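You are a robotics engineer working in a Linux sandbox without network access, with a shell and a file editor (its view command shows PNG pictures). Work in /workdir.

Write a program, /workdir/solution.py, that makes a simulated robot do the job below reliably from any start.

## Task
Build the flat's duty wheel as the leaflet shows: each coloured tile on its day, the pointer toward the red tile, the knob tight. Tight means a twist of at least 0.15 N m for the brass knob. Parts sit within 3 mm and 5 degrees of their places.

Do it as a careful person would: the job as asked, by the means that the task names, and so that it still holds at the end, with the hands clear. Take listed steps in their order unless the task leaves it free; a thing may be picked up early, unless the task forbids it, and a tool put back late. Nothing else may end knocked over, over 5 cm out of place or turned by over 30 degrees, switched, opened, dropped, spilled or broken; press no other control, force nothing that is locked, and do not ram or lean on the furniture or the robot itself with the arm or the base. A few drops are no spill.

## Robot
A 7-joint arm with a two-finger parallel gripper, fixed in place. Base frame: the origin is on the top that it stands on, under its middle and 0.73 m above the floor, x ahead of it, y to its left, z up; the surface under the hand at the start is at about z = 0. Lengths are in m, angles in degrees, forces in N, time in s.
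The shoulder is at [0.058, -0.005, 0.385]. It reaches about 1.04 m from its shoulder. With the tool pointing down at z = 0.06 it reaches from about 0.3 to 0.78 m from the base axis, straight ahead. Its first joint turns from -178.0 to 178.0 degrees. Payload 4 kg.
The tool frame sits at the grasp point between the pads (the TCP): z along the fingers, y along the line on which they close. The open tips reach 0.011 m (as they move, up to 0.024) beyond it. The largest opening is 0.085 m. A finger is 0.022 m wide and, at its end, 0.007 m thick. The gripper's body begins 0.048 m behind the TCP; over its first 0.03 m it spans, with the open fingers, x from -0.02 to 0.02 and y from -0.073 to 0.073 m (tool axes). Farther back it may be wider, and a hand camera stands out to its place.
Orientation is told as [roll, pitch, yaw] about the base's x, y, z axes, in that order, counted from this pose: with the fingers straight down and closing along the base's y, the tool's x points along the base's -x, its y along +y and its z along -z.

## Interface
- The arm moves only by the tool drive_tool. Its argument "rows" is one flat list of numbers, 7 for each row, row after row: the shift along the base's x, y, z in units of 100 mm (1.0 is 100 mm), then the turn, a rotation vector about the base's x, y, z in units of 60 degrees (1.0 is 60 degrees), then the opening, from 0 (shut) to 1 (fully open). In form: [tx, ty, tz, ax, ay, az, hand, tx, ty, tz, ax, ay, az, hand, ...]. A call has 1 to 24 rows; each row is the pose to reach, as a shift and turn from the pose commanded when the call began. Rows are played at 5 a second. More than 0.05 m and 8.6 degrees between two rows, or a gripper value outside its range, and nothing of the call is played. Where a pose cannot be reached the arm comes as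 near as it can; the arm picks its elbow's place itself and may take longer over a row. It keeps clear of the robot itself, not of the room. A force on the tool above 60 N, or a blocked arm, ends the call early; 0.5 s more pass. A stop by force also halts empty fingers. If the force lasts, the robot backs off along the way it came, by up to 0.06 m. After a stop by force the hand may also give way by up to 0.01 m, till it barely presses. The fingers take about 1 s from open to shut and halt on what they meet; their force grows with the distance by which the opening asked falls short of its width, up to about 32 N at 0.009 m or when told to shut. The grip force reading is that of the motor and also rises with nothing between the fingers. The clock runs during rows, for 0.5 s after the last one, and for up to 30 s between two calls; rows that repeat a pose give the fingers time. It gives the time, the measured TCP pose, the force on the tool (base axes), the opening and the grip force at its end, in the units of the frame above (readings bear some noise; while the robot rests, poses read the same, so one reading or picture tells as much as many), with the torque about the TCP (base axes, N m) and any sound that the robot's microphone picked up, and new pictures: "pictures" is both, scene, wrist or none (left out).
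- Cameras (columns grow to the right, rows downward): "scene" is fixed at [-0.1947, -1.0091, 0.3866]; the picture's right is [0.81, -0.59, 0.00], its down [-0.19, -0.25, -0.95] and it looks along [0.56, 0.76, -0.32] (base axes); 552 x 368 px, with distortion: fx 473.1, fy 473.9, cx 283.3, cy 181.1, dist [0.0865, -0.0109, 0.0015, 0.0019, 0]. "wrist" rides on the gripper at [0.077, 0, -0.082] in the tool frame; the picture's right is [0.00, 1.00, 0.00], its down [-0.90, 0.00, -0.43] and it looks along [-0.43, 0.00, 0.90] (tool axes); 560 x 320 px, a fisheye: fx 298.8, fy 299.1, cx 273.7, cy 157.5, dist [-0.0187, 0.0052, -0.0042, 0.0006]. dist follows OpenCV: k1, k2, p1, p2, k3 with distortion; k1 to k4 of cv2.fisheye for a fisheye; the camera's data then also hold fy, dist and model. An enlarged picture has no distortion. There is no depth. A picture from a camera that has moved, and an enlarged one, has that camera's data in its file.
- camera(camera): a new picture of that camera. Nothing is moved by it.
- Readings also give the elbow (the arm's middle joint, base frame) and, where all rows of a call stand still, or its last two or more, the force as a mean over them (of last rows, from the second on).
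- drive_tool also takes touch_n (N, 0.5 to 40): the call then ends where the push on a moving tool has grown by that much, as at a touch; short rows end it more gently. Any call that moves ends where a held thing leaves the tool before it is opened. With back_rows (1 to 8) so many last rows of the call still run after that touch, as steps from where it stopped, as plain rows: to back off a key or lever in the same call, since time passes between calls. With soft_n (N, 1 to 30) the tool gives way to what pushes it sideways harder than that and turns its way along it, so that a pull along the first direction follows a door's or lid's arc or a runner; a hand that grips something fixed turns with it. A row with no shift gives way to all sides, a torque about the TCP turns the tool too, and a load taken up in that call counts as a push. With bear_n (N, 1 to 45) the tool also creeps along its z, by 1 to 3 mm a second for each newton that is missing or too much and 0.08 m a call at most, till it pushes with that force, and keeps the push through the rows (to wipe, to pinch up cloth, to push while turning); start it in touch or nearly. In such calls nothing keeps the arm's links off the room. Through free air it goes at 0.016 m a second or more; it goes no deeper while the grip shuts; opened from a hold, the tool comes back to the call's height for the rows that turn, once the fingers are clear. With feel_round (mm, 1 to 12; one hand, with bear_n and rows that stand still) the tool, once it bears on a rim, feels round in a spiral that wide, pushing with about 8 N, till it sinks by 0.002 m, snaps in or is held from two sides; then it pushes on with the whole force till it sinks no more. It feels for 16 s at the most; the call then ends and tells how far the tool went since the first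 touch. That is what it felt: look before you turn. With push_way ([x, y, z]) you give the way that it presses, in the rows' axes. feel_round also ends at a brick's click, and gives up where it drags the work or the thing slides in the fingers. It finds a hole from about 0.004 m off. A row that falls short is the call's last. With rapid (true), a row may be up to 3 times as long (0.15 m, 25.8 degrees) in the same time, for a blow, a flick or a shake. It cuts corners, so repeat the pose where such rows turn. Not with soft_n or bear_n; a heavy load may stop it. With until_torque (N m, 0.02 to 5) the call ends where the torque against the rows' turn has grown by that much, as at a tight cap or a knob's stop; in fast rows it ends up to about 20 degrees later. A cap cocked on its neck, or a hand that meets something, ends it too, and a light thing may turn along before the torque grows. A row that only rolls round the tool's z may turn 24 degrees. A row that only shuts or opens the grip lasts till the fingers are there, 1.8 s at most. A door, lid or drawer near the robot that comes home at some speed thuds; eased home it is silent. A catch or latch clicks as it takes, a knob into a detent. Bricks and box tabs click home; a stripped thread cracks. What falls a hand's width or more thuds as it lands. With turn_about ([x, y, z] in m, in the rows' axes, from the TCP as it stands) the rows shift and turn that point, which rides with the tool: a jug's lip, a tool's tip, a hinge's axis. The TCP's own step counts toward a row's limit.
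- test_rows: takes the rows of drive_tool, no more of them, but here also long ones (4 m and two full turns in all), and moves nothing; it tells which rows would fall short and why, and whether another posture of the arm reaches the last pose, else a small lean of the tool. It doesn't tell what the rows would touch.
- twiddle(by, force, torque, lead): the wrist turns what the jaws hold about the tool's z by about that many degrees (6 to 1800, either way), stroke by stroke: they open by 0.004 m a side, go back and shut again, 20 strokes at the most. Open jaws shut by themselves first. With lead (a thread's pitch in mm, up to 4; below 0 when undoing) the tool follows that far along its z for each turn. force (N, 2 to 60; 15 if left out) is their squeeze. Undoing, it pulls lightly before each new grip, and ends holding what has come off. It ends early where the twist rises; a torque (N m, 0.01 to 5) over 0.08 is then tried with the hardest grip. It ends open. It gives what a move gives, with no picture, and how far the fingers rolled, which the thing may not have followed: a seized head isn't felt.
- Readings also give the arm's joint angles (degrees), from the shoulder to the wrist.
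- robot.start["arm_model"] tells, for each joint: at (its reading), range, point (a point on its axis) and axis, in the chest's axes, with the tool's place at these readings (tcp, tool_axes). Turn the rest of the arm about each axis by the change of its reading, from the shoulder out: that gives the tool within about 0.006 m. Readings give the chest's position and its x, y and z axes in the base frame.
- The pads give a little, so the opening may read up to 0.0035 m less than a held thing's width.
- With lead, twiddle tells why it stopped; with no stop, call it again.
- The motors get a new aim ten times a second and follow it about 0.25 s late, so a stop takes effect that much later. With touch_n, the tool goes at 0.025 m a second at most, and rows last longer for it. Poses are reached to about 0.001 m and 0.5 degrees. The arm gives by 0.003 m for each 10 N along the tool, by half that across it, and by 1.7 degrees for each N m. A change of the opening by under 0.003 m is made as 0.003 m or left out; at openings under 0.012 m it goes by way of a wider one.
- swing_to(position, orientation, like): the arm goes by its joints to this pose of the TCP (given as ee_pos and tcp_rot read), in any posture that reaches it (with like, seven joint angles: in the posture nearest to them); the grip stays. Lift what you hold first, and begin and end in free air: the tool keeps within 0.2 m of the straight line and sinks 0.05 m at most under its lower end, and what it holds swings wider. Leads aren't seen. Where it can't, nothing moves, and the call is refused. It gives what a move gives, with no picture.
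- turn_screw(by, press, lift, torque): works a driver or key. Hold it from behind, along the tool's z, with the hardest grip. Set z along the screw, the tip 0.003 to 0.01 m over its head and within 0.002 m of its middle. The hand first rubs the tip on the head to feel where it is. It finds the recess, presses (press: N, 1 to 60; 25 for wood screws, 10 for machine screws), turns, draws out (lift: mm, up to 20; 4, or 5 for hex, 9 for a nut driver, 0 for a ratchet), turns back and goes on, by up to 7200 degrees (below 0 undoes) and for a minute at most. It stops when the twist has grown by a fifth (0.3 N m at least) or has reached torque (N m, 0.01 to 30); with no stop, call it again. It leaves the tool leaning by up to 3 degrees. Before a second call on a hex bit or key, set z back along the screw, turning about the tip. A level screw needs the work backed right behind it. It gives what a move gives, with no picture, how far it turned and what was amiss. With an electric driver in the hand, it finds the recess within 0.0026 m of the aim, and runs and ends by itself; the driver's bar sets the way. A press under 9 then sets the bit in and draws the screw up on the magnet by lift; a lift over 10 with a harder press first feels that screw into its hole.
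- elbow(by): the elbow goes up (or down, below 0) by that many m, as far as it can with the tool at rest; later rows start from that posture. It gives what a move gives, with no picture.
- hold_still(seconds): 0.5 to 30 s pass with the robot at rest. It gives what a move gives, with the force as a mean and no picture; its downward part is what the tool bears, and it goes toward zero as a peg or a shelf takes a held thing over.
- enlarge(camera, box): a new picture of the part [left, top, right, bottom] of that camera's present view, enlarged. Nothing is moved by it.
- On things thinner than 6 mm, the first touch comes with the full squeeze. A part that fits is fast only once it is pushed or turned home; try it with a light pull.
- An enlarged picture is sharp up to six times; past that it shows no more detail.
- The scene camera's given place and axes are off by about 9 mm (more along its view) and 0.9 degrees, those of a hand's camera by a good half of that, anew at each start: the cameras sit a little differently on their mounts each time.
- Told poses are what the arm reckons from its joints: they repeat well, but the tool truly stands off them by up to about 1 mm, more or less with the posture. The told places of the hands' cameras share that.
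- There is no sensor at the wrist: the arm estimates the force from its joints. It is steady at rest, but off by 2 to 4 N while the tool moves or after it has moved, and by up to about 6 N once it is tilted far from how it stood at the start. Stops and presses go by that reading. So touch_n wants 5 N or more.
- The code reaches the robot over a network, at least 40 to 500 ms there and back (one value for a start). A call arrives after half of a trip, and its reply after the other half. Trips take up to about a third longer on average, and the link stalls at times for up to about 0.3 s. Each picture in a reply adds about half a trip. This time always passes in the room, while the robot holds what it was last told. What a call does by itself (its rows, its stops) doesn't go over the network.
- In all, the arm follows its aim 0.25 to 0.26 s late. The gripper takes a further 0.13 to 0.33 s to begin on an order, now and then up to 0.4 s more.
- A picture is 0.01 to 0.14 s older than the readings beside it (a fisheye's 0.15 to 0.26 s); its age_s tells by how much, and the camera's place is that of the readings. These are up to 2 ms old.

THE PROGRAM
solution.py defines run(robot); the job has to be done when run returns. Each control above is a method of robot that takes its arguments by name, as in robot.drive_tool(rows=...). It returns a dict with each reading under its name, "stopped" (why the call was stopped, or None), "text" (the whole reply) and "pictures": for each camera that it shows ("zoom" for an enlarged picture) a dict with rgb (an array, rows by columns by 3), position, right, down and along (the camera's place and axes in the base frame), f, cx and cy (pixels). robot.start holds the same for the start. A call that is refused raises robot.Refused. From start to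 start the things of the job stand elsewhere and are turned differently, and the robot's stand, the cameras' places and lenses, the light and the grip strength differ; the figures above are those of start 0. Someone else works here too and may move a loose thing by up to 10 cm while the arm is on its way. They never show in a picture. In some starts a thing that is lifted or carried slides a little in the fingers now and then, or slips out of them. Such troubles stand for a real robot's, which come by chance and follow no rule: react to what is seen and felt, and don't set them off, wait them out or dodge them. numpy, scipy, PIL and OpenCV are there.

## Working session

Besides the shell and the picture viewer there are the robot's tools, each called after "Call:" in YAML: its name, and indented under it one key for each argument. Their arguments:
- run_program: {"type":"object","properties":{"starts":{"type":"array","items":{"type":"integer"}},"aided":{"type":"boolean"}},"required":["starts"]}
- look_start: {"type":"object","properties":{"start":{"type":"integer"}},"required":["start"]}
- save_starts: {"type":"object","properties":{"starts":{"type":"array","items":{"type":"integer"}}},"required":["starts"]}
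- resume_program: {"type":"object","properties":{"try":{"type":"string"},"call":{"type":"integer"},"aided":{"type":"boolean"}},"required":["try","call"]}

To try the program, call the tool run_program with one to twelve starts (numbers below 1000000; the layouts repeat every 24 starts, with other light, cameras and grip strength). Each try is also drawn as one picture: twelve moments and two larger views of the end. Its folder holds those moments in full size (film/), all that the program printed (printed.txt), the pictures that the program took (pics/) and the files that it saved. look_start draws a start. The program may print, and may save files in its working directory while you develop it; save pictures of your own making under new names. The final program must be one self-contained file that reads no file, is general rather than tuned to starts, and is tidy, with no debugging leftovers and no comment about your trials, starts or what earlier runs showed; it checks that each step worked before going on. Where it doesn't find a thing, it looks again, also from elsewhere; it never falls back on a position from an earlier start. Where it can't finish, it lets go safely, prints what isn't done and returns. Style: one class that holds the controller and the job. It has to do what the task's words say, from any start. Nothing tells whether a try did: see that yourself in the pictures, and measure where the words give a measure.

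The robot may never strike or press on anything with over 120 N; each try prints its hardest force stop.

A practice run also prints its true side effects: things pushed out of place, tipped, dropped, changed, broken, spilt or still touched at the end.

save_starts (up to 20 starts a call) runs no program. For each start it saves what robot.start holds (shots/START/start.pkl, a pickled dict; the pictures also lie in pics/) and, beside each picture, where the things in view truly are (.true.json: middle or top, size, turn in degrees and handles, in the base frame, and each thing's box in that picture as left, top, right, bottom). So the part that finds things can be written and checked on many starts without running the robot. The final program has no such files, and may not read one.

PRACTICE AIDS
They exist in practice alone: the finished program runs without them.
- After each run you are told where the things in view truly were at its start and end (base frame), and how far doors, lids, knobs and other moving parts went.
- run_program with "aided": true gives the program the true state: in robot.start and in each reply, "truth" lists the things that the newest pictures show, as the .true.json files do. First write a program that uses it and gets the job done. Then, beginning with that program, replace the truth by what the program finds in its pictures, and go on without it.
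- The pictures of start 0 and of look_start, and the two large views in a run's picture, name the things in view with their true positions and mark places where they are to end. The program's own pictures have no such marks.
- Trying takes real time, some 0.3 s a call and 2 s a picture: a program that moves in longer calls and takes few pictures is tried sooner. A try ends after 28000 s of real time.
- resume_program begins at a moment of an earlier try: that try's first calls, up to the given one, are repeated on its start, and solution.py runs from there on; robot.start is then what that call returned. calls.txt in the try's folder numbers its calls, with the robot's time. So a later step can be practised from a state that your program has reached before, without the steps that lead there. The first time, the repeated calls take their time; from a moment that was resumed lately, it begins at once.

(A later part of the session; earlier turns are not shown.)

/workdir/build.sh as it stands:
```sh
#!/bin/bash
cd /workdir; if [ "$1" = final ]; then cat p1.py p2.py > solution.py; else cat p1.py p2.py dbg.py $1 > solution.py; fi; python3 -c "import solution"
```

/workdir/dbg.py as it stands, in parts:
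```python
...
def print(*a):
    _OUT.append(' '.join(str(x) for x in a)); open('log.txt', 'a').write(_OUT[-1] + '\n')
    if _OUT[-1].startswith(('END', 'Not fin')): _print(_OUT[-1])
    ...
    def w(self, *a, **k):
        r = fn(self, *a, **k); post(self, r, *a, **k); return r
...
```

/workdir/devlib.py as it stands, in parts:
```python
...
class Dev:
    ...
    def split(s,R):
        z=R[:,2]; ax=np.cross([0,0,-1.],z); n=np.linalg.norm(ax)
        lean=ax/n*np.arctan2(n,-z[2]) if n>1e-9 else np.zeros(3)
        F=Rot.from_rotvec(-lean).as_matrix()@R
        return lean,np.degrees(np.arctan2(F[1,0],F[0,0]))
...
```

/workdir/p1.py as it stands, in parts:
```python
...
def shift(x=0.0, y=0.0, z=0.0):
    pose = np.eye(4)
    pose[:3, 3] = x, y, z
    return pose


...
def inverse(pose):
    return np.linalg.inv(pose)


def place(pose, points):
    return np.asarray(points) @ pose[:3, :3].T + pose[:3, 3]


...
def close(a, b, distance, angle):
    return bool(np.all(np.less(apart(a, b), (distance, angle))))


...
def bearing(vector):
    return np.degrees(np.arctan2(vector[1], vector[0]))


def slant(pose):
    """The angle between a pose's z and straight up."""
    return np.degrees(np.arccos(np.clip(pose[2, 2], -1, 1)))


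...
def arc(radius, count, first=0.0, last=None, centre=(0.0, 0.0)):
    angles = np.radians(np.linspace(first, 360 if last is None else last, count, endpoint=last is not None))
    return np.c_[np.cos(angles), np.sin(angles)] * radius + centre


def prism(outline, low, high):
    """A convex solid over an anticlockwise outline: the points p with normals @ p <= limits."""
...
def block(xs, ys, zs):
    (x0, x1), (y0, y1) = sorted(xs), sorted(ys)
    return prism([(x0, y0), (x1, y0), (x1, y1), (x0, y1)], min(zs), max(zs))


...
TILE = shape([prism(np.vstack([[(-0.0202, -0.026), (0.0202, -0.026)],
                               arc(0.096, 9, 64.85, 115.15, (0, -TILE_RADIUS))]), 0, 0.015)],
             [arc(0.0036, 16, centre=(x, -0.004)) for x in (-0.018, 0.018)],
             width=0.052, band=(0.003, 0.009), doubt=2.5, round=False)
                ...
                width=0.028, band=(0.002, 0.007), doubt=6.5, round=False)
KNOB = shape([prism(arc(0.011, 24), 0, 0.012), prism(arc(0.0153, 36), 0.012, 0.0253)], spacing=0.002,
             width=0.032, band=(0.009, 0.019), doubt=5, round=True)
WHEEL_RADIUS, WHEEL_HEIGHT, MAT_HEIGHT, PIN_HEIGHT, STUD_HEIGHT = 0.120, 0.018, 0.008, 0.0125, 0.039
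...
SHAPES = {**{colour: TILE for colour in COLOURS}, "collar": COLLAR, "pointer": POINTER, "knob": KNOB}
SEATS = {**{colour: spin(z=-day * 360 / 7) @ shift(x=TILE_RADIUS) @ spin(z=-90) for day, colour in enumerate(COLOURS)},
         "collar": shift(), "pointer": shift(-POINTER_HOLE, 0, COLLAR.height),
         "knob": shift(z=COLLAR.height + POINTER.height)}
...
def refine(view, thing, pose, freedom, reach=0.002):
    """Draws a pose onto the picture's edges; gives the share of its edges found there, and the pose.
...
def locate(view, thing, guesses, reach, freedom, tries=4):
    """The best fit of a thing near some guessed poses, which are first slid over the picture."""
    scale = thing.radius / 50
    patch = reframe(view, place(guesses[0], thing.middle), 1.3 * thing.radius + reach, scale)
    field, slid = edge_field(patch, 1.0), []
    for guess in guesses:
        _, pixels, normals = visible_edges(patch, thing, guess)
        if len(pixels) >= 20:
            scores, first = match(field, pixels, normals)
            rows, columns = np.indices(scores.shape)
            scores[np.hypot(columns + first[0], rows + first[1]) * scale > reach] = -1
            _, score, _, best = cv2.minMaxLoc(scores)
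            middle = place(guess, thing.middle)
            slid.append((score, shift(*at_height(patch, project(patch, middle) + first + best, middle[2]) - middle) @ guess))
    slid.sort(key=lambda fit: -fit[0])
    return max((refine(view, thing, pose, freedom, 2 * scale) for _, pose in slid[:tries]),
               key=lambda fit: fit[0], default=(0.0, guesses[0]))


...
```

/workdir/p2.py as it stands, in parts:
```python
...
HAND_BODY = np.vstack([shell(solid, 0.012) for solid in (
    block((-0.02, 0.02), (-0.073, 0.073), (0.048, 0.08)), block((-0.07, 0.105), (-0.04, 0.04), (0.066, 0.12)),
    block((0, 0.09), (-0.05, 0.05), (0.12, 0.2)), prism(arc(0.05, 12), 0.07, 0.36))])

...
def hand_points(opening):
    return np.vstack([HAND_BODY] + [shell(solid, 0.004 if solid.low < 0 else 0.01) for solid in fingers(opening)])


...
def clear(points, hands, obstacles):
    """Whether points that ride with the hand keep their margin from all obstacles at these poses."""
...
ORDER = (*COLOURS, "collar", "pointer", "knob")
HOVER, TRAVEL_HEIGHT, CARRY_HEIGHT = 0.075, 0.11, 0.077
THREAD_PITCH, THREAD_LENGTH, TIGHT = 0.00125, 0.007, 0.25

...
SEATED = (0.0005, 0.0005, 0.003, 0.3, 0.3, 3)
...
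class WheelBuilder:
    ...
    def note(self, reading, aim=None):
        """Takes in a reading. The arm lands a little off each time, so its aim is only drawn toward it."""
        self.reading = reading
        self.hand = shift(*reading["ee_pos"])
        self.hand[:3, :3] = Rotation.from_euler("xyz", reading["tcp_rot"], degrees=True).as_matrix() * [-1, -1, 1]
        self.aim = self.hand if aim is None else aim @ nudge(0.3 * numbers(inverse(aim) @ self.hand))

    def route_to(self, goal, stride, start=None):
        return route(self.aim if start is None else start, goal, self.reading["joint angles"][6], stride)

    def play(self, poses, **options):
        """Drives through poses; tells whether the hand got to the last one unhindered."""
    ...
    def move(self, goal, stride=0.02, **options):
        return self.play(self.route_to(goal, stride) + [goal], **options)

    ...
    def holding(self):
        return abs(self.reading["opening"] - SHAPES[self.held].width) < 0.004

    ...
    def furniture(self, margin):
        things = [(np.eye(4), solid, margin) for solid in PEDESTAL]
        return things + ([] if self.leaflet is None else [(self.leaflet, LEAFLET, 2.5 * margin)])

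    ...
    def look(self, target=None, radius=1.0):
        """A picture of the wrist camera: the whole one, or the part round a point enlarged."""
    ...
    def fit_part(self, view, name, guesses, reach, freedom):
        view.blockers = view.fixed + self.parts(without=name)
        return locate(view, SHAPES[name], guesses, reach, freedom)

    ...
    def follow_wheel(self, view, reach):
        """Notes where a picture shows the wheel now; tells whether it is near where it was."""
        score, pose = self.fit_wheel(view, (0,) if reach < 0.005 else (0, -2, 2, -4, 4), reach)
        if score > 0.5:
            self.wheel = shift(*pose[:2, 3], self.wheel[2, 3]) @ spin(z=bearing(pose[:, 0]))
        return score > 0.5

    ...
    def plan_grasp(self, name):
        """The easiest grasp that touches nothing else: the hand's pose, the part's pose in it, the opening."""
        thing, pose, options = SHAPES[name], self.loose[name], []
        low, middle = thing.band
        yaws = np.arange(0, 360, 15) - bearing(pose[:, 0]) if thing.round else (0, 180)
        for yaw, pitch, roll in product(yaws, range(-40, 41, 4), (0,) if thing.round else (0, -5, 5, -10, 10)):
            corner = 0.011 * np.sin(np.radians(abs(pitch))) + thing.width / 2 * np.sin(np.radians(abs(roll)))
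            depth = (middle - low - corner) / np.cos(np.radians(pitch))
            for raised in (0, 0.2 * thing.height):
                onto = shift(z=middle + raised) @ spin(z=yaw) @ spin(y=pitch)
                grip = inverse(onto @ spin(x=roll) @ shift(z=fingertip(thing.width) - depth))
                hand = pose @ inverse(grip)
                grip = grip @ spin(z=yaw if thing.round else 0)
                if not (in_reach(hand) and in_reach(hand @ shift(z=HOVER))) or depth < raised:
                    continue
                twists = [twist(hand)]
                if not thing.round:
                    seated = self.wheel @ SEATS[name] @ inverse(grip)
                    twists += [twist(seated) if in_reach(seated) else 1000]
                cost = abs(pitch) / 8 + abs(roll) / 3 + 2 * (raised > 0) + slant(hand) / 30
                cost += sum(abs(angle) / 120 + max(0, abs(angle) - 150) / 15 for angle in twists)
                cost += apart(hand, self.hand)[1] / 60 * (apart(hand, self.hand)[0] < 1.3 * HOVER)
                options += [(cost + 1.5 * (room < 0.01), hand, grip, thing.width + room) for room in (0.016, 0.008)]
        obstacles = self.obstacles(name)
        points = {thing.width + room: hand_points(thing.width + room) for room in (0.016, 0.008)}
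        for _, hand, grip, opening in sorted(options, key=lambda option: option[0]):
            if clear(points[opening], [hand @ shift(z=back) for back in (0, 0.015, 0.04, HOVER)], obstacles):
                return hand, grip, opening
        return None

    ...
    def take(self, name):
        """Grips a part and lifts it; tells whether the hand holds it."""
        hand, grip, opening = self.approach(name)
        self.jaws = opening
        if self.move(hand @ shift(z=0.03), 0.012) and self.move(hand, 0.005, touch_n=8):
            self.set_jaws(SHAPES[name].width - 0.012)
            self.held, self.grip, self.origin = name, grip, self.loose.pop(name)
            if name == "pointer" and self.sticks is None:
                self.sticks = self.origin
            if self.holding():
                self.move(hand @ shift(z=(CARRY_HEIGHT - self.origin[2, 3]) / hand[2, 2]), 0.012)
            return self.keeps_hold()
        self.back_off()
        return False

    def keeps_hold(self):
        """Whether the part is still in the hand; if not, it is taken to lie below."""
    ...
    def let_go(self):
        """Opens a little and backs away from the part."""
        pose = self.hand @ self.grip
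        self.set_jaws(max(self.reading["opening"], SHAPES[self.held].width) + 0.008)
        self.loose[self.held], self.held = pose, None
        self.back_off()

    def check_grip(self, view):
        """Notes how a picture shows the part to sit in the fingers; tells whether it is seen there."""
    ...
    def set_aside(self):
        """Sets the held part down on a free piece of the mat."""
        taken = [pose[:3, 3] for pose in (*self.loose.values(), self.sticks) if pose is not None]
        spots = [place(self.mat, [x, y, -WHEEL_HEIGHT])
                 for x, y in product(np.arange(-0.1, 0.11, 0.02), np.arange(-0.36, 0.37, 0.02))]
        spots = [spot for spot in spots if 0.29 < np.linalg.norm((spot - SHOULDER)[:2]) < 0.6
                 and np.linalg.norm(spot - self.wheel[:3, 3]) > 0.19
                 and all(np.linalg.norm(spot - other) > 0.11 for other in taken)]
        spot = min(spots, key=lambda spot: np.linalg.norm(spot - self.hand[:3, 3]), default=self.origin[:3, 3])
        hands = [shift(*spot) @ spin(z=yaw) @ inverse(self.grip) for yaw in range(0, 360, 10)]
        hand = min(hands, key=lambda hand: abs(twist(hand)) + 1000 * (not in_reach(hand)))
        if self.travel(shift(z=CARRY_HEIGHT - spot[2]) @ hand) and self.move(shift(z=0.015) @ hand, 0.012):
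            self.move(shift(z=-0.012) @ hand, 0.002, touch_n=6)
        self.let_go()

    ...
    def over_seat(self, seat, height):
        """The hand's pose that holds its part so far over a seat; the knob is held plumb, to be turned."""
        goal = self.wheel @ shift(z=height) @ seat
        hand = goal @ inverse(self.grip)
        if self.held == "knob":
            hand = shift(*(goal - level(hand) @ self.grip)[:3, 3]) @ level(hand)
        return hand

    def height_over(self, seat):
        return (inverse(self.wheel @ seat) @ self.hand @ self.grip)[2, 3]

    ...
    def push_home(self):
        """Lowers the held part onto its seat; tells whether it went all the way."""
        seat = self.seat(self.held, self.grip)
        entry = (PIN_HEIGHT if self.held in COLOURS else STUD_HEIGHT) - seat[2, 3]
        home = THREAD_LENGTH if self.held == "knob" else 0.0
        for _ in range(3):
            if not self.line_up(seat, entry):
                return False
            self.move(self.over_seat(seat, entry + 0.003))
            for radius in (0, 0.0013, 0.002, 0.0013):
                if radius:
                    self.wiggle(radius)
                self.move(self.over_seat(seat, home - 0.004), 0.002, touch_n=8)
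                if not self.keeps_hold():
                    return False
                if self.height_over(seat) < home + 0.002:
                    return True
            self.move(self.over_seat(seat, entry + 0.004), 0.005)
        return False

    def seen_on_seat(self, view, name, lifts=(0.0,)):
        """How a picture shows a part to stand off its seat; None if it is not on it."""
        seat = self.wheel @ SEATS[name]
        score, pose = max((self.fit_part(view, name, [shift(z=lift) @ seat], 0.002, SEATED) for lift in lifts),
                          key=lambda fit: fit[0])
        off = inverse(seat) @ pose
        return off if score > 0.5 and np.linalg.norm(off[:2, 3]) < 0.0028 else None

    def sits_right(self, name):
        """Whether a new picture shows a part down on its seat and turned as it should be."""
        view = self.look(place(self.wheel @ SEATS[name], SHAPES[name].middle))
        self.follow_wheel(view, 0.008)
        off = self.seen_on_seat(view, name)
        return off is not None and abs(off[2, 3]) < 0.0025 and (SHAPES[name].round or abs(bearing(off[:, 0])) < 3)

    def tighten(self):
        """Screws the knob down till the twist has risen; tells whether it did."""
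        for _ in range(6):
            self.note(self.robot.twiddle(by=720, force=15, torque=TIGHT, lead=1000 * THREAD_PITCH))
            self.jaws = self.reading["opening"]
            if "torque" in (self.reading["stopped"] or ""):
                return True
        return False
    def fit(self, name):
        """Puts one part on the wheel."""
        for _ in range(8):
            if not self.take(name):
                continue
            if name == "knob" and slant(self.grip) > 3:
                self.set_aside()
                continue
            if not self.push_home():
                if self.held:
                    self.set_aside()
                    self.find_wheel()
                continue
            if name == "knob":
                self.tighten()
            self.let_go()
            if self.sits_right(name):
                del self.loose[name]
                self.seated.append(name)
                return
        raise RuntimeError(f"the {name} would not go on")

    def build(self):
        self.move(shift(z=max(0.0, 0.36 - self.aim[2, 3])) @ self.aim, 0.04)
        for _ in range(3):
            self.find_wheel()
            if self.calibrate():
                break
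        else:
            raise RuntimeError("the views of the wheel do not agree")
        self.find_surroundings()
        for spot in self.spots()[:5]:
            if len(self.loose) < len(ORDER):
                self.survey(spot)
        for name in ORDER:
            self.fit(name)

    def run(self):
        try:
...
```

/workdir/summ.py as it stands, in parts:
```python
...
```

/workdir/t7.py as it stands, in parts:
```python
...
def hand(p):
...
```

```bash
cd /workdir && python3 - <<'E'
import re
def sub(f,a,b):
    s=open(f).read(); assert s.count(a)==1,(f,a,s.count(a)); open(f,'w').write(s.replace(a,b))
def method(name,new,f='p2.py'):
    s=open(f).read(); m=re.search(r'    def %s\(.*?(?=\n    def |\n    # ---|\n\ndef )'%name,s,re.S); assert m,name
    open(f,'w').write(s[:m.start()]+new.strip('\n')+'\n'+s[m.end():] if new else s[:m.start()]+s[m.end()+1:])
open('ed.py','w').write('''import re
def sub(f,a,b):
    s=open(f).read(); assert s.count(a)==1,(f,a,s.count(a)); open(f,'w').write(s.replace(a,b))
def method(name,new,f='p2.py'):
    s=open(f).read(); m=re.search(r'    def %s\\(.*?(?=\\n    def |\\n    # ---|\\n\\ndef )'%name,s,re.S); assert m,name
    open(f,'w').write(s[:m.start()]+new.strip('\\n')+'\\n'+s[m.end():] if new else s[:m.start()]+s[m.end()+1:])
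def func(name,new,f='p1.py'):
    s=open(f).read(); m=re.search(r'^def %s\\(.*?(?=\\n\\n\\n|\\n*\\Z)'%name,s,re.S|re.M); assert m,name
    open(f,'w').write(s[:m.start()]+new.strip('\\n')+s[m.end():])
''')
sub('p1.py','prism(arc(0.0153, 36), 0.012, 0.0253)','prism(arc(0.0156, 36), 0.012, 0.0247)')
sub('p1.py','''    return max((refine(view, thing, pose, freedom, 2 * scale) for _, pose in slid[:tries]),
               key=lambda fit: fit[0], default=(0.0, guesses[0]))''','''    return max((refine(view, thing, pose, freedom, 2 * scale) for _, pose in slid[:tries]),
               key=lambda fit: merit(*fit), default=(0.0, guesses[0]))''')
sub('p1.py','''    """The best fit of a thing near some guessed poses, which are first slid over the picture."""
''','''    """The best fit of a thing near some guessed poses, which are first slid over the picture."""
    def merit(score, pose):
        return score - 0.004 * min(25, slant(inverse(guesses[0]) @ pose))

''')
sub('p1.py','slid.sort(key=lambda fit: -fit[0])','slid.sort(key=lambda fit: -merit(*fit))')
sub('p2.py','''    block((-0.02, 0.02), (-0.073, 0.073), (0.048, 0.08)), block((-0.07, 0.105), (-0.04, 0.04), (0.066, 0.12)),
    block((0, 0.09), (-0.05, 0.05), (0.12, 0.2)), prism(arc(0.05, 12), 0.07, 0.36))])''','''    block((-0.02, 0.02), (-0.073, 0.073), (0.048, 0.11)), block((-0.06, 0.105), (-0.035, 0.035), (0.08, 0.14)),
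    block((0, 0.085), (-0.052, 0.052), (0.14, 0.2)), prism(arc(0.047, 12), 0.09, 0.36))])''')
sub('p2.py','HOVER, TRAVEL_HEIGHT, CARRY_HEIGHT = 0.075, 0.11, 0.077','HOVER, TRAVEL_HEIGHT, STICK_HEIGHT = 0.075, 0.11, 0.01')
method('travel','''
    def skimming(self, hand):
        """A pose of the hand, raised or lowered till the held part just clears whatever may be under it."""
        cloud = place(hand @ self.grip, SHAPES[self.held].edges[:, :3])
        hub = 0.1 if "pointer" in self.seated else 0.055
        stud, tiles = self.wheel[2, 3] + np.array([STUD_HEIGHT, TILE.height])
        ground = MAT_HEIGHT + (KNOB.height if self.loose else STICK_HEIGHT)
        top = np.interp(np.linalg.norm(cloud.mean(0)[:2] - self.wheel[:2, 3]),
                        [hub, hub + 0.02, 0.175, 0.215], [stud, tiles, tiles, ground])
        return shift(z=top + 0.007 - cloud[:, 2].min()) @ hand

    def travel(self, goal):
        """Goes to a pose over the top of the parts, and higher where the leaflet or the pedestal is in the way."""
        points, start = hand_points(self.jaws), self.aim
        if self.held:
            points = np.vstack([points, place(self.grip, SHAPES[self.held].edges[:, :3])])
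        for extra in (0, 0.04, 0.1, 0.2):
            if self.held:
                way = [shift(z=extra) @ self.skimming(pose) for pose in [start] + self.route_to(goal, 0.02)]
            else:
                high = max(TRAVEL_HEIGHT, min(start[2, 3], goal[2, 3])) + extra
                way = [end @ shift(z=max(0.0, high - end[2, 3]) / end[2, 2]) for end in (start, goal)]
            corners = [start, *way, goal]
            poses = [pose for a, b in zip(corners, corners[1:]) if not close(a, b, 0.002, 0.5)
                     for pose in self.route_to(b, 0.03 if self.held else 0.044, a)]
            if clear(points, poses, self.furniture(0.004)):
                return self.play(poses + [goal])
        return False
''')
sub('p2.py','''            if clear(points[opening], [hand @ shift(z=back) for back in (0, 0.015, 0.04, HOVER)], obstacles):''','''            hands = [hand @ shift(z=back) for back in (0, 0.015, 0.04, HOVER)] + [shift(z=0.03) @ hand]
            if clear(points[opening], hands, obstacles):''')
sub('p2.py','''            if self.holding():
                self.move(hand @ shift(z=(CARRY_HEIGHT - self.origin[2, 3]) / hand[2, 2]), 0.012)
            return self.keeps_hold()
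''','''            if not self.holding() or not self.move(self.skimming(self.aim), 0.005, touch_n=8) and self.holding():
                self.move(hand, 0.005)
                self.let_go()
                return False
            return self.keeps_hold()
''')
sub('p2.py','''        if self.travel(shift(z=CARRY_HEIGHT - spot[2]) @ hand) and self.move(shift(z=0.015) @ hand, 0.012):''','''        if self.travel(shift(z=0.012) @ hand):''')
method('line_up','''
    def line_up(self, seat, height):
        """Brings the held part so far over its seat; tells whether picture and aim agree there."""
        self.travel(self.over_seat(seat, height))
        for _ in range(5):
            if not self.keeps_hold():
                return False
            view = self.look(place(self.hand, [0, 0, -0.02]))
            if not (self.check_grip(view) and self.follow_wheel(view, 0.02)) or self.is_cocked():
                return False
            if close(self.aim, self.over_seat(seat, height), 0.0015, 1.5):
                return True
            self.move(self.over_seat(seat, height), 0.012)
        return False
''')
sub('p2.py','''    def height_over(self, seat):''','''    def is_cocked(self):
        return self.held == "knob" and slant(self.grip) > 3

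    def height_over(self, seat):''')
sub('p2.py','if not self.line_up(seat, entry):','if not self.line_up(seat, entry + 0.007):')
sub('p2.py','self.move(self.over_seat(seat, entry + 0.004), 0.005)','self.move(self.over_seat(seat, entry + 0.007), 0.005)')
method('seen_on_seat','')
method('sits_right','''
    def sits_right(self, name):
        """Whether a new picture shows a part down on its seat and turned as it should be."""
        thing = SHAPES[name]
        view = self.look(place(self.wheel @ SEATS[name], thing.middle))
        self.follow_wheel(view, 0.008)
        seat = self.wheel @ SEATS[name]
        score, pose = self.fit_part(view, name, [seat], 0.004, SEATED)
        sight = place(seat, thing.middle) - view.pose[:3, 3]
        off = place(pose, thing.middle) - place(seat, thing.middle)
        across = np.linalg.norm(np.cross(off, sight)) / np.linalg.norm(sight)
        return (score > 0.5 and across < 0.0022 and np.linalg.norm(off) < 0.007
                and (thing.round or abs(bearing((inverse(seat) @ pose)[:, 0])) < 3))
''')
method('tighten','''
    def turn_knob(self, by, **options):
        """Turns the knob stroke by stroke; gives the turn made and why it ended early."""
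        self.note(self.robot.twiddle(by=by, force=15, lead=np.sign(by) * 1000 * THREAD_PITCH, **options))
        self.jaws = self.reading["opening"]
        return abs(self.reading["fingers rolled"]), self.reading["stopped"] or ""

    def tighten(self):
        """Screws the knob down; tells whether the twist rose, and only at the thread's end."""
        whole, total = 360 * THREAD_LENGTH / THREAD_PITCH, 0.0
        for _ in range(6):
            turn, stop = self.turn_knob(720, torque=TIGHT)
            total += turn
            if "torque" in stop and total > 0.7 * whole:
                return True
        return False
''')
sub('p2.py','''            if name == "knob" and slant(self.grip) > 3:''','''            if self.is_cocked():''')
sub('p2.py','''            if name == "knob":
                self.tighten()
            self.let_go()
            if self.sits_right(name):''','''            tight = name == "knob" and self.tighten()
            self.let_go()
            if self.sits_right(name) and name != "knob" or tight:''')
sub('p2.py','''        for name in ORDER:
            self.fit(name)
''','''        for name in ORDER:
            self.fit(name)
        self.sits_right("pointer")
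''')
E
./build.sh
```

```text
(no output)
```

Call:
run_program:
  starts: [20,9,4,11]
  aided: true

```text
start 20: the program ran to its end; ended at 590 s after 220 calls; force stops 0; side effects: none; picture: runs/014_start20/film.png
truly, at the start (base frame, m): red duty tile middle [0.396, -0.466, 0.016], turned 29.0 degrees; blue duty tile middle [0.29, 0.15, 0.014], turned 8.0 degrees; white duty tile middle [0.268, -0.704, 0.014], turned 68.0 degrees; green duty tile middle [0.446, -0.077, 0.016], turned 86.0 degrees; orange duty tile middle [0.437, 0.131, 0.016], turned 22.0 degrees; purple duty tile middle [0.285, -0.475, 0.016], turned -99.0 degrees; yellow duty tile middle [0.335, -0.082, 0.016], turned 122.0 degrees; wooden collar middle [0.092, -0.157, 0.009], turned -66.0 degrees; black pointer middle [0.195, -0.592, 0.023], turned -180.0 degrees; brass knob middle [0.185, 0.035, 0.021], turned -90.0 degrees; duty wheel base middle [0.309, -0.275, 0.037], turned -90.0 degrees; grey craft mat middle [0.295, -0.275, 0.009], turned -90.0 degrees
truly, at the end (base frame, m): red duty tile middle [0.365, -0.275, 0.034], turned -90.0 degrees; blue duty tile middle [0.338, -0.329, 0.034], turned -141.0 degrees; white duty tile middle [0.279, -0.343, 0.034], turned 167.0 degrees; green duty tile middle [0.232, -0.305, 0.034], turned 116.0 degrees; orange duty tile middle [0.232, -0.244, 0.034], turned 65.0 degrees; purple duty tile middle [0.279, -0.206, 0.034], turned 13.0 degrees; yellow duty tile middle [0.339, -0.22, 0.034], turned -39.0 degrees; wooden collar middle [0.295, -0.275, 0.035], turned -24.0 degrees; black pointer middle [0.311, -0.275, 0.049], turned -90.0 degrees; brass knob middle [0.295, -0.275, 0.067], turned -164.0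 degrees; duty wheel base middle [0.308, -0.275, 0.037], turned -90.0 degrees; grey craft mat middle [0.295, -0.275, 0.009], turned -90.0 degrees; duty wheel leaflet middle [0.613, -0.327, 0.133], turned -95.0 degrees
END t 589.7 seated 10

start 9: the program ran to its end; ended at 535 s after 218 calls; force stops 0; side effects: none; picture: runs/014_start9/film.png
truly, at the start (base frame, m): red duty tile middle [0.681, -0.077, 0.016], turned -79.0 degrees; blue duty tile middle [0.243, 0.195, 0.016], turned 148.0 degrees; white duty tile middle [0.653, -0.254, 0.016], turned 151.0 degrees; green duty tile middle [0.426, 0.206, 0.016], turned -134.0 degrees; orange duty tile middle [0.291, 0.322, 0.016], turned 37.0 degrees; purple duty tile middle [0.573, -0.17, 0.016], turned -54.0 degrees; yellow duty tile middle [0.327, 0.137, 0.016], turned -149.0 degrees; wooden collar middle [0.368, -0.181, 0.017], turned 3.0 degrees; black pointer middle [0.592, -0.316, 0.023], turned -135.0 degrees; brass knob middle [0.141, 0.12, 0.021], turned -45.0 degrees
truly, at the end (base frame, m): red duty tile middle [0.488, 0.028, 0.034], turned -45.0 degrees; blue duty tile middle [0.508, -0.029, 0.034], turned -97.0 degrees; white duty tile middle [0.475, -0.08, 0.034], turned -148.0 degrees; green duty tile middle [0.415, -0.087, 0.034], turned 161.0 degrees; orange duty tile middle [0.372, -0.044, 0.034], turned 110.0 degrees; purple duty tile middle [0.38, 0.016, 0.034], turned 58.0 degrees; yellow duty tile middle [0.431, 0.048, 0.034], turned 7.0 degrees; wooden collar middle [0.439, -0.021, 0.035], turned -47.0 degrees; black pointer middle [0.45, -0.008, 0.049], turned -45.0 degrees; brass knob middle [0.439, -0.021, 0.067], turned -61.0 degrees; duty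 wheel base middle [0.448, -0.012, 0.037], turned -45.0 degrees; grey craft mat middle [0.438, -0.021, 0.009], turned -45.0 degrees; duty wheel leaflet middle [0.682, 0.225, 0.133], turned -39.0 degrees
END t 534.7 seated 10

start 4: the program ran to its end; ended at 540 s after 191 calls; force stops 0; side effects: none; picture: runs/014_start4/film.png
truly, at the start (base frame, m): red duty tile middle [0.38, -0.475, 0.016], turned -82.0 degrees; blue duty tile middle [0.302, 0.155, 0.014], turned 168.0 degrees; white duty tile middle [0.362, -0.664, 0.016], turned -176.0 degrees; green duty tile middle [0.4, -0.081, 0.016], turned -153.0 degrees; orange duty tile middle [0.475, 0.062, 0.014], turned -19.0 degrees; purple duty tile middle [0.285, -0.475, 0.016], turned -99.0 degrees; yellow duty tile middle [0.285, -0.075, 0.016], turned -87.0 degrees; wooden collar middle [0.12, -0.251, 0.014], turned -59.0 degrees; black pointer middle [0.195, -0.592, 0.023], turned -180.0 degrees; brass knob middle [0.185, 0.035, 0.021], turned -90.0 degrees; duty wheel leaflet middle [0.597, -0.247, 0.133], turned -93.0 degrees; duty wheel base middle [0.309, -0.275, 0.037], turned -90.0 degrees; grey craft mat middle [0.295, -0.275, 0.009], turned -90.0 degrees
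truly, at the end (base frame, m): red duty tile middle [0.365, -0.275, 0.034], turned -90.0 degrees; blue duty tile middle [0.339, -0.33, 0.034], turned -141.0 degrees; white duty tile middle [0.28, -0.343, 0.034], turned 167.0 degrees; green duty tile middle [0.233, -0.306, 0.034], turned 116.0 degrees; orange duty tile middle [0.232, -0.245, 0.034], turned 65.0 degrees; purple duty tile middle [0.279, -0.208, 0.034], turned 13.0 degrees; yellow duty tile middle [0.339, -0.22, 0.034], turned -38.0 degrees; wooden collar middle [0.296, -0.276, 0.035], turned -33.0 degrees; black pointer middle [0.312, -0.275, 0.049], turned -90.0 degrees; brass knob middle [0.295, -0.275, 0.067], turned -163.0 degrees; duty wheel base middle [0.309, -0.275, 0.037], turned -90.0 degrees; grey craft mat middle [0.295, -0.275, 0.009], turned -90.0 degrees; duty wheel leaflet middle [0.597, -0.247, 0.133], turned -93.0 degrees
END t 540.2 seated 10

start 11: the program ran to its end; ended at 552 s after 200 calls; force stops 0; side effects: none; picture: runs/014_start11/film.png
truly, at the start (base frame, m): red duty tile middle [0.364, -0.526, 0.016], turned 98.0 degrees; blue duty tile middle [0.289, 0.104, 0.014], turned 114.0 degrees; white duty tile middle [0.318, -0.685, 0.016], turned 10.0 degrees; green duty tile middle [0.38, -0.125, 0.016], turned -76.0 degrees; orange duty tile middle [0.455, 0.04, 0.016], turned -161.0 degrees; purple duty tile middle [0.285, -0.525, 0.016], turned -99.0 degrees; yellow duty tile middle [0.286, -0.145, 0.016], turned -104.0 degrees; wooden collar middle [0.185, -0.125, 0.017], turned -90.0 degrees; black pointer middle [0.195, -0.642, 0.023], turned -180.0 degrees; brass knob middle [0.185, -0.015, 0.021], turned -90.0 degrees; duty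 wheel base middle [0.309, -0.325, 0.037], turned -90.0 degrees; grey craft mat middle [0.295, -0.325, 0.009], turned -90.0 degrees; duty wheel leaflet middle [0.613, -0.306, 0.133], turned -93.0 degrees
truly, at the end (base frame, m): red duty tile middle [0.365, -0.325, 0.034], turned -90.0 degrees; blue duty tile middle [0.339, -0.38, 0.034], turned -141.0 degrees; white duty tile middle [0.28, -0.394, 0.034], turned 167.0 degrees; green duty tile middle [0.232, -0.356, 0.034], turned 116.0 degrees; orange duty tile middle [0.233, -0.295, 0.034], turned 64.0 degrees; purple duty tile middle [0.28, -0.257, 0.034], turned 13.0 degrees; yellow duty tile middle [0.339, -0.271, 0.034], turned -39.0 degrees; wooden collar middle [0.296, -0.325, 0.035], turned -95.0 degrees; black pointer middle [0.313, -0.325, 0.049], turned -91.0 degrees; brass knob middle [0.295, -0.325, 0.067], turned -149.0 degrees; duty wheel base middle [0.309, -0.325, 0.037], turned -90.0 degrees; grey craft mat middle [0.295, -0.325, 0.009], turned -90.0 degrees; duty wheel leaflet middle [0.613, -0.306, 0.133], turned -93.0 degrees
END t 551.5 seated 10
```

```bash
cd /workdir && cp p1.py p1_v3.py; cp p2.py p2_v3.py; python3 summ.py 014; cat runs/014_start20/printed.txt | tail -5; tail -3 runs/014_start20/calls.txt | cut -c1-300; ls runs/014_start20
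```

```text
== runs/014_start4 ['END t 540.2 seated 10'] h: -0.8 0.2 0.4 -0.3 0.1 -0.3 -0.0 -1.0 0.5 6.9
    ptr  [-1.6 0.4 0.4 y-0.2 t0.2] tw ['720.0', '720.0', '720.0', '2.0']
== runs/014_start9 ['END t 534.7 seated 10'] h: -0.6 -0.1 0.4 -0.3 0.0 0.3 0.5 -1.1 1.0 6.9
    62:take blue t82 | 149:take orange t163 | 59:STOP  stopped in row 8: the held thing left the tool; the command
    ptr  [-0.2 0.7 -1.1 y0.3 t0.1] tw ['720.0', '720.0', '720.0', '1.0']
== runs/014_start11 ['END t 551.5 seated 10'] h: -0.3 0.8 -0.1 0.1 0.5 0.0 0.4 36.5 -0.0 0.9 7.5
    193:take yellow t230 | 245:wiggle collar (0.0013,)
    ptr  [-0.2 0.1 0.1 y-1.1 t0.2] tw ['720.0', '720.0', '720.0', '2.0']
== runs/014_start20 ['END t 589.7 seated 10'] h: -0.3 -0.4 0.9 -0.5 0.3 0.5 0.4 -0.3 11.0 11.0 0.8 7.7
    293:wiggle pointer (0.0013,) | 297:wiggle pointer (0.002,)
    ptr  [-1.2 -0.2 -0.6 y0.0 t0.2] tw ['720.0', '720.0', '720.0', '1.0']
END t 589.7 seated 10
218 587.8 s enlarge
219 588.2 s enlarge
220 589.7 s drive_tool
calls.txt
film
film.png
log.pkl
log.txt
pics
printed.txt
solution.py
```

```bash
cd /workdir && sed -n '52,70p;140,152p' runs/014_start9/log.txt | cut -c1-210; echo; sed -n '184,196p;236,250p' runs/014_start11/log.txt | cut -c1-210; tail -8 runs/014_start11/log.txt | cut -c1-200
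```

```text
  plan blue ('[243.6 192.5 39.1 y-31.9 t0.0]', -78, '[0.0 0.0 -24.1 y-180.0 t0.0]', 0.068)
    t71 play n10  [243.3 192.6 114.3 y-31.9 t0.2] err 0.4 0.2 F[-0.2, -0.5, -0.7] o0.0852 j7 -118.1 
  #15 blue 0.74 [242.0 193.8 8.3 y148.1 t0.8] hsv [223.11   0.71   0.2 ]  
  plan blue ('[241.9 194.0 32.1 y-32.0 t0.0]', -79, '[0.0 0.0 -24.1 y-180.0 t0.0]', 0.068)
    t73 play n6  [242.1 194.2 61.8 y-31.9 t0.1] err 0.4 0.1 F[-1.7, 0.0, -1.2] o0.0679 j7 -117.8 
    t75 play n7 {'touch_n': 8} [242.2 194.1 32.1 y-31.9 t0.1] err 0.3 0.1 F[-0.5, -0.7, -0.1] o0.0679 j7 -119.1 
    t76 play n2  [242.2 194.1 32.4 y-31.9 t0.1] err 0.4 0.1 F[-0.6, -0.8, -0.2] o0.0523 j7 -119.1 
    t79 play n8 {'touch_n': 8} [242.0 194.3 63.5 y-31.9 t0.1] err 0.4 0.0 F[-0.1, -0.6, -0.8] o0.0401 j7 -120.0 STOP stopped in row 8: the held thing left the tool; the commanded pose is now the measured one
    t80 play n2  [242.0 194.3 63.5 y-31.9 t0.1] err 0.0 0.0 F[-0.2, -0.6, -0.8] o0.06 j7 -120.0 
    t82 play n5  [242.2 194.1 138.6 y-32.0 t0.1] err 0.4 0.1 F[-1.3, -1.1, -0.5] o0.06 j7 -115.4 
!! take ['blue'] False t82
  plan blue ('[242.0 194.3 32.1 y-31.9 t0.0]', -79, '[0.0 0.0 -24.1 y-180.0 t0.0]', 0.068)
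    t83 play n3  [242.2 194.4 106.5 y-31.9 t0.1] err 0.6 0.1 F[-0.7, -1.3, 0.3] o0.0852 j7 -119.2 
  #16 blue 0.76 [242.6 191.8 8.5 y149.0 t0.8] hsv [222.4    0.71   0.2 ]  
  plan blue ('[242.5 192.0 32.3 y-31.0 t0.0]', -77, '[0.0 0.0 -24.1 y-180.0 t0.0]', 0.068)
    t85 play n5  [242.3 191.8 62.1 y-30.9 t0.2] err 0.3 0.3 F[-0.7, -0.4, -0.9] o0.0679 j7 -124.4 
    t87 play n7 {'touch_n': 8} [242.6 191.9 32.4 y-31.0 t0.2] err 0.2 0.2 F[-0.6, 0.4, -0.9] o0.0679 j7 -121.1 
    t89 play n2  [242.6 191.8 32.5 y-31.0 t0.3] err 0.3 0.3 F[-0.5, 0.7, -0.7] o0.0523 j7 -121.0 
    t91 play n8 {'touch_n': 8} [243.0 192.0 63.8 y-31.0 t0.3] err 0.5 0.2 F[-0.8, -0.7, -1.2] o0.0523 j7 -122.6 
    t153 play n12  [291.2 319.5 116.8 y37.5 t0.3] err 0.7 0.3 F[0.0, -1.4, -0.5] o0.0852 j7 -62.8 
  #26 orange 0.74 [290.9 321.7 10.2 y37.3 t1.9] hsv [18.63  0.81  0.46]  
  plan orange ('[290.4 321.3 33.4 y37.3 t0.1]', -17, '[0.0 0.0 -24.1 y0.0 t0.0]', 0.068)
    t155 play n6  [290.2 321.3 63.6 y37.4 t0.3] err 0.3 0.3 F[0.5, -1.3, 0.4] o0.0679 j7 -69.6 
    t158 play n8 {'touch_n': 8} [290.7 320.9 33.2 y37.4 t0.3] err 0.5 0.3 F[-0.9, -1.7, -0.5] o0.0679 j7 -74.3 
    t159 play n2  [290.6 320.9 33.1 y37.4 t0.3] err 0.4 0.2 F[-0.9, -1.6, -0.4] o0.0401 j7 -74.3 
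    t160 play n2  [290.4 321.6 33.3 y37.4 t0.3] err 0.3 0.3 F[-1.1, -1.7, -0.7] o0.0401 j7 -74.2 
    t161 play n2  [290.4 321.5 33.3 y37.4 t0.3] err 0.1 0.2 F[-1.1, -1.7, -0.7] o0.06 j7 -74.2 
    t163 play n5  [290.8 321.1 108.6 y37.4 t0.3] err 0.8 0.1 F[-1.6, 0.4, -1.9] o0.06 j7 -64.1 
!! take ['orange'] False t163
  plan orange ('[290.4 321.6 33.3 y37.4 t0.3]', -17, '[0.0 0.0 -24.1 y0.0 t0.0]', 0.068)
    t164 play n1  [290.3 322.1 108.5 y37.4 t0.3] err 0.4 0.0 F[-1.5, 0.5, -1.5] o0.0852 j7 -64.1 
  #27 orange 0.09 [280.6 322.9 12.7 y39.8 t6.8] hsv [35.94  0.12  0.21]  

    t220 play n17  [284.8 -143.4 109.5 y-104.1 t0.1] err 0.5 0.1 F[4.2, 1.1, -1.3] o0.0851 j7 -99.7 
  #33 yellow 0.85 [285.6 -144.7 10.2 y-104.1 t0.8] hsv [46.8   0.74  0.74]  
  plan yellow ('[285.6 -144.4 33.9 y-104.1 t0.0]', -71, '[0.0 0.0 -24.1 y0.0 t0.0]', 0.068)
    t222 play n5  [285.1 -144.3 64.1 y-104.0 t0.1] err 0.5 0.1 F[2.8, 0.7, 0.3] o0.0681 j7 -99.0 
    t224 play n8 {'touch_n': 8} [285.5 -144.5 34.3 y-104.0 t0.1] err 0.4 0.1 F[1.4, 1.4, -1.1] o0.0681 j7 -103.2 
    t226 play n2  [285.6 -144.6 34.3 y-104.0 t0.1] err 0.3 0.1 F[1.4, 1.4, -1.0] o0.04 j7 -103.1 
    t227 play n2  [285.6 -144.6 34.3 y-104.0 t0.1] err 0.4 0.1 F[1.4, 1.4, -1.1] o0.04 j7 -103.1 
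    t229 play n2  [285.4 -144.2 33.1 y-104.0 t0.1] err 1.0 0.1 F[1.2, 0.8, -0.3] o0.0599 j7 -103.1 
    t230 play n5  [285.0 -144.3 108.9 y-104.0 t0.1] err 0.5 0.1 F[-0.8, 3.7, -3.0] o0.0599 j7 -102.8 
!! take ['yellow'] False t230
  plan yellow ('[285.6 -144.6 34.3 y-104.0 t0.1]', -71, '[0.0 0.0 -24.1 y0.0 t0.0]', 0.068)
    t232 play n1  [285.7 -144.8 109.6 y-104.0 t0.3] err 0.4 0.3 F[1.3, 2.5, -2.9] o0.0851 j7 -103.0 
  #34 yellow 0.04 [272.2 -145.0 8.9 y-103.9 t4.8] hsv [44.54  0.13  0.37]  
    t276 play n13  [298.1 -327.2 100.0 y-49.7 t16.0] err 0.7 0.3 F[1.9, 2.3, -1.7] o0.0385 j7 -26.1 
  #41 collar 0.84 [294.3 -322.9 71.6 y-49.6 t0.0] hsv [19.89  0.51  0.27] inhand [2.3 -0.0 -28.9 y0.1 t16.0] was [3.3 -0.0 -28.4 y0.0 t16.0] seat [-0.7 1.4 45.5 y-49.9 t0.0]
  grip True [2.3 -0.1 -28.9 y0.3 t16.0]
  #41 wheel 0.71 [294.8 -324.6 26.4 y0.4 t0.3]
line_up [] True t276
    t278 play n2  [298.4 -329.1 96.4 y-49.7 t16.0] err 0.2 0.4 F[2.4, 3.2, 0.3] o0.0385 j7 -26.0 
    t280 play n24 {'touch_n': 8} [298.6 -328.7 91.0 y-49.7 t16.0] err 40.5 0.3 F[0.5, 2.8, -0.4] o0.0385 j7 -26.0 STOP stopped in row 6: the force on the tool changed by as much as was asked; the commanded pose
  height_over 36.5
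    t285 play n22  [298.4 -329.0 89.7 y-49.9 t16.1] err 0.4 0.3 F[0.0, 2.7, 0.2] o0.0385 j7 -25.8 
!! wiggle collar (0.0013,)
    t290 play n21 {'touch_n': 8} [298.4 -328.6 54.5 y-49.9 t16.1] err 4.0 0.1 F[-0.2, 4.0, 1.0] o0.0385 j7 -26.6 STOP stopped in row 21: the force on the tool changed by as much as was asked; the commanded pose
  height_over -0.0
push_home [] True t290
    t292 play n2  [298.4 -328.6 54.5 y-50.0 t16.1] err 0.0 0.1 F[0.1, 3.6, 0.2] o0.0481 j7 -26.6 
    t293 play n5  [311.7 -344.3 127.2 y-49.9 t16.1] err 0.7 0.1 F[0.0, 2.5, -2.5] o0.0481 j7 -22.9 
  #50 knob 0.75 [294.9 -323.9 55.0 y0.6 t0.3] hsv [33.28  0.87  0.3 ]  seat [-0.1 0.9 0.9 y0.5 t0.3]
sits_right ['knob'] True t549
fit ['knob'] None t549
  #51 wheel 0.72 [295.0 -324.7 26.0 y0.1 t0.3]
  #51 pointer 0.73 [308.8 -324.6 44.3 y-1.0 t0.2] hsv [44.81  0.7   0.16]  seat [-0.2 0.1 0.1 y-1.1 t0.2]
sits_right ['pointer'] True t549
    t552 play n3  [295.4 -325.6 220.0 y122.7 t0.5] err 0.1 0.1 F[0.0, 2.1, -1.2] o0.0559 j7 -139.2 
END t 551.5 seated 10
```

```bash
cd /workdir && grep -n twiddle runs/014_start20/calls.txt; cat > solution.py <<'E'
import numpy as np
def run(robot):
    r=robot.start; print(r['text'][:420].replace('\n',' | '))
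    r=robot.drive_tool(rows=[0,0,0,0,0,0,0]*2); print('shut',r['torque'],r['opening'])
    out=[]
    for k in range(14):
        r=robot.drive_tool(rows=[0,0,0,0,0,(0.7 if k<8 else 3)/60,0]*3); out.append((r['tcp_rot'][2],r['torque'][2]))
    print(out)
    for k in range(5):
        r=robot.twiddle(by=-900,force=15,lead=-1.25); print(r['stopped'],{q:r.get(q) for q in ('fingers rolled','strokes','ee_pos','opening','clock')})
        if r['stopped']: break
E
```

```text
212:212 449.6 s twiddle
213:213 510.4 s twiddle
214:214 572.0 s twiddle
215:215 584.6 s twiddle
```

Call:
resume_program:
  try: "014_start20"
  call: 215
  aided: true

```text
start 20: the program ran to its end; ended at 936 s after 20 calls; force stops 0; side effects: none; picture: runs/015_start20/film.png
truly, at the start (base frame, m): red duty tile middle [0.396, -0.466, 0.016], turned 29.0 degrees; blue duty tile middle [0.29, 0.15, 0.014], turned 8.0 degrees; white duty tile middle [0.268, -0.704, 0.014], turned 68.0 degrees; green duty tile middle [0.446, -0.077, 0.016], turned 86.0 degrees; orange duty tile middle [0.437, 0.131, 0.016], turned 22.0 degrees; purple duty tile middle [0.285, -0.475, 0.016], turned -99.0 degrees; yellow duty tile middle [0.335, -0.082, 0.016], turned 122.0 degrees; wooden collar middle [0.092, -0.157, 0.009], turned -66.0 degrees; black pointer middle [0.195, -0.592, 0.023], turned -180.0 degrees; brass knob middle [0.185, 0.035, 0.021], turned -90.0 degrees; duty wheel base middle [0.309, -0.275, 0.037], turned -90.0 degrees; grey craft mat middle [0.295, -0.275, 0.009], turned -90.0 degrees
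truly, at the end (base frame, m): red duty tile middle [0.229, -0.26, 0.034], turned 80.0 degrees; blue duty tile middle [0.265, -0.211, 0.034], turned 28.0 degrees; white duty tile middle [0.326, -0.208, 0.034], turned -23.0 degrees; green duty tile middle [0.366, -0.254, 0.034], turned -75.0 degrees; orange duty tile middle [0.354, -0.314, 0.034], turned -126.0 degrees; purple duty tile middle [0.301, -0.343, 0.034], turned -177.0 degrees; yellow duty tile middle [0.245, -0.319, 0.034], turned 131.0 degrees; wooden collar middle [0.298, -0.272, 0.035], turned 146.0 degrees; black pointer middle [0.282, -0.27, 0.049], turned 80.0 degrees; brass knob middle [0.298, -0.273, 0.074], turned -119.0 degrees; duty wheel base middle [0.285, -0.27, 0.037], turned 80.0 degrees; grey craft mat middle [0.295, -0.275, 0.009], turned -90.0 degrees; duty wheel leaflet middle [0.613, -0.327, 0.133], turned -95.0 degrees; brown potting mat middle [0.32, -0.275, -0.266], turned -90.0 degrees
clock: 584.6 | ee_pos: [0.2946, -0.2739, 0.088] | tcp_rot: [0.8, 1.1, -57.5] | contact_force: [0.0, -1.1, -0.7] | mean force: [0.04, -1.06, -0.63] | torque: [0.09, -0.1, 0.06] | opening: 0.0472 | grasp_force: 0.0 | joint angles: [-17.4, 50.9, 48.2, 123.7, -66.8, 40.0, -123.4] | elbow: [0.3719, -0.1062, 0.6459] | chest position: [0.0, -0.0, 0.3848] | chest axes: [[1.0, 0.0, 0.0], [0.0, 1.0, 0.0], [0.0, 0.0, 1.0]] | fingers rolled: 1.0 | stroke
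shut [-0.12, 0.04, 0.31] 0.0308
[(-57.2, 0.22), (-56.2, 0.02), (-55.8, 0.2), (-54.8, -0.2), (-54.4, 0.13), (-53.8, 0.01), (-52.8, 0.1), (-52.3, 0.0), (-49.1, 0.16), (-46.2, 0.13), (-43.1, 0.02), (-40.0, -0.06), (-37.1, -0.11), (-34.3, 0.01)]
None {'fingers rolled': -850.0, 'strokes': 5, 'ee_pos': [0.2947, -0.2744, 0.091], 'opening': 0.0472, 'clock': 666.9}
None {'fingers rolled': -800.0, 'strokes': 5, 'ee_pos': [0.2949, -0.2745, 0.094], 'opening': 0.0472, 'clock': 741.6}
None {'fingers rolled': -720.0, 'strokes': 5, 'ee_pos': [0.2944, -0.2749, 0.097], 'opening': 0.0472, 'clock': 815.0}
None {'fingers rolled': -541.0, 'strokes': 5, 'ee_pos': [0.2972, -0.278, 0.0984], 'opening': 0.0468, 'clock': 878.3}
it turns too hard, or the strokes slip, at about 0.58 N m {'fingers rolled': -183.0, 'strokes': 6, 'ee_pos': [0.2929, -0.2749, 0.099], 'opening': 0.0476, 'clock': 935.9}
```

```bash
cd /workdir; cat > solution.py <<'E'
import numpy as np
def run(robot):
    def state():
        r=robot.camera(camera='scene'); T={t['name']:t for t in r['truth']}
        k=T.get('brass knob',{}); w=T.get('duty wheel base',{})
        return k.get('yaw'),k.get('centre',[0]*3)[2],w.get('yaw'),T.get('black pointer',{}).get('yaw'),{q:k[q] for q in k if q not in('name','centre','size','yaw','box','foot_top_z','tilt')}
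    print(state())
    for by,tq in [(400,.06),(144,.06),(144,.06),(144,.06),(144,.1),(144,.15),(144,.2),(144,.25),(144,.3),(144,.4)]:
        r=robot.twiddle(by=by,force=15,torque=tq,lead=1.25)
        print(by,tq,(r['stopped'] or '')[:60],r['fingers rolled'],r['strokes'],state(),[l for l in r['text'].split('\n') if 'sound' in l or 'heard' in l])
E
```

```text
(no output)
```

Call:
resume_program:
  try: "014_start20"
  call: 213
  aided: true

```text
start 20: the program ran to its end; ended at 695 s after 21 calls; force stops 0; side effects: none; picture: runs/016_start20/film.png
truly, at the start (base frame, m): red duty tile middle [0.396, -0.466, 0.016], turned 29.0 degrees; blue duty tile middle [0.29, 0.15, 0.014], turned 8.0 degrees; white duty tile middle [0.268, -0.704, 0.014], turned 68.0 degrees; green duty tile middle [0.446, -0.077, 0.016], turned 86.0 degrees; orange duty tile middle [0.437, 0.131, 0.016], turned 22.0 degrees; purple duty tile middle [0.285, -0.475, 0.016], turned -99.0 degrees; yellow duty tile middle [0.335, -0.082, 0.016], turned 122.0 degrees; wooden collar middle [0.092, -0.157, 0.009], turned -66.0 degrees; black pointer middle [0.195, -0.592, 0.023], turned -180.0 degrees; brass knob middle [0.185, 0.035, 0.021], turned -90.0 degrees; duty wheel base middle [0.309, -0.275, 0.037], turned -90.0 degrees; grey craft mat middle [0.295, -0.275, 0.009], turned -90.0 degrees
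truly, at the end (base frame, m): red duty tile middle [0.364, -0.275, 0.034], turned -90.0 degrees; blue duty tile middle [0.338, -0.329, 0.034], turned -141.0 degrees; white duty tile middle [0.279, -0.343, 0.034], turned 167.0 degrees; green duty tile middle [0.232, -0.305, 0.034], turned 116.0 degrees; orange duty tile middle [0.232, -0.244, 0.034], turned 65.0 degrees; purple duty tile middle [0.279, -0.206, 0.034], turned 13.0 degrees; yellow duty tile middle [0.339, -0.22, 0.034], turned -39.0 degrees; wooden collar middle [0.295, -0.275, 0.035], turned -24.0 degrees; black pointer middle [0.311, -0.275, 0.049], turned -90.0 degrees; brass knob middle [0.295, -0.275, 0.067], turned -170.0 degrees; duty wheel base middle [0.308, -0.275, 0.037], turned -90.0 degrees; grey craft mat middle [0.295, -0.275, 0.009], turned -90.0 degrees; duty wheel leaflet middle [0.613, -0.327, 0.133], turned -95.0 degrees; brown potting mat middle [0.32, -0.275, -0.266], turned -90.0 degrees
(-154.0, 0.069, -90.0, -90.0, {})
400 0.06  400.0 3 (167.0, 0.068, -90.0, -90.0, {}) []
144 0.06  144.0 3 (23.0, 0.067, -90.0, -90.0, {}) []
144 0.06  144.0 2 (-121.0, 0.067, -90.0, -90.0, {}) []
144 0.06 the twist at the wrist rose to the torque asked for 31.0 2 (-154.0, 0.067, -90.0, -90.0, {}) []
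144 0.1 the twist at the wrist rose to the torque asked for 2.0 2 (-154.0, 0.067, -90.0, -90.0, {}) []
144 0.15 the twist at the wrist rose to the torque asked for 2.0 2 (-160.0, 0.067, -90.0, -90.0, {}) []
144 0.2 the twist at the wrist rose to the torque asked for 1.0 2 (-163.0, 0.067, -90.0, -90.0, {}) []
144 0.25 the twist at the wrist rose to the torque asked for 1.0 2 (-164.0, 0.067, -90.0, -90.0, {}) []
144 0.3 the twist at the wrist rose to the torque asked for 2.0 2 (-165.0, 0.067, -90.0, -90.0, {}) []
144 0.4 the twist at the wrist rose to the torque asked for 1.0 2 (-170.0, 0.067, -90.0, -90.0, {}) []
```

```bash
cd /workdir; sed -i 's/THREAD_PITCH, THREAD_LENGTH, TIGHT = 0.00125, 0.007, 0.25/THREAD_PITCH, THREAD_LENGTH, TIGHT = 0.00125, 0.0075, 0.25/' p2.py && ./build.sh && tail -3 solution.py
```

```text
    finally: _pk.dump(_LOG, open('log.pkl', 'wb')); print('END t', b.reading['clock'], 'seated', len(b.seated))
_wrap('check_grip', lambda s, r, *a: print('  grip', r, _f(s.grip)))
_wrap('wiggle', lambda s, r, *a: print('!! wiggle', s.held, a))
```

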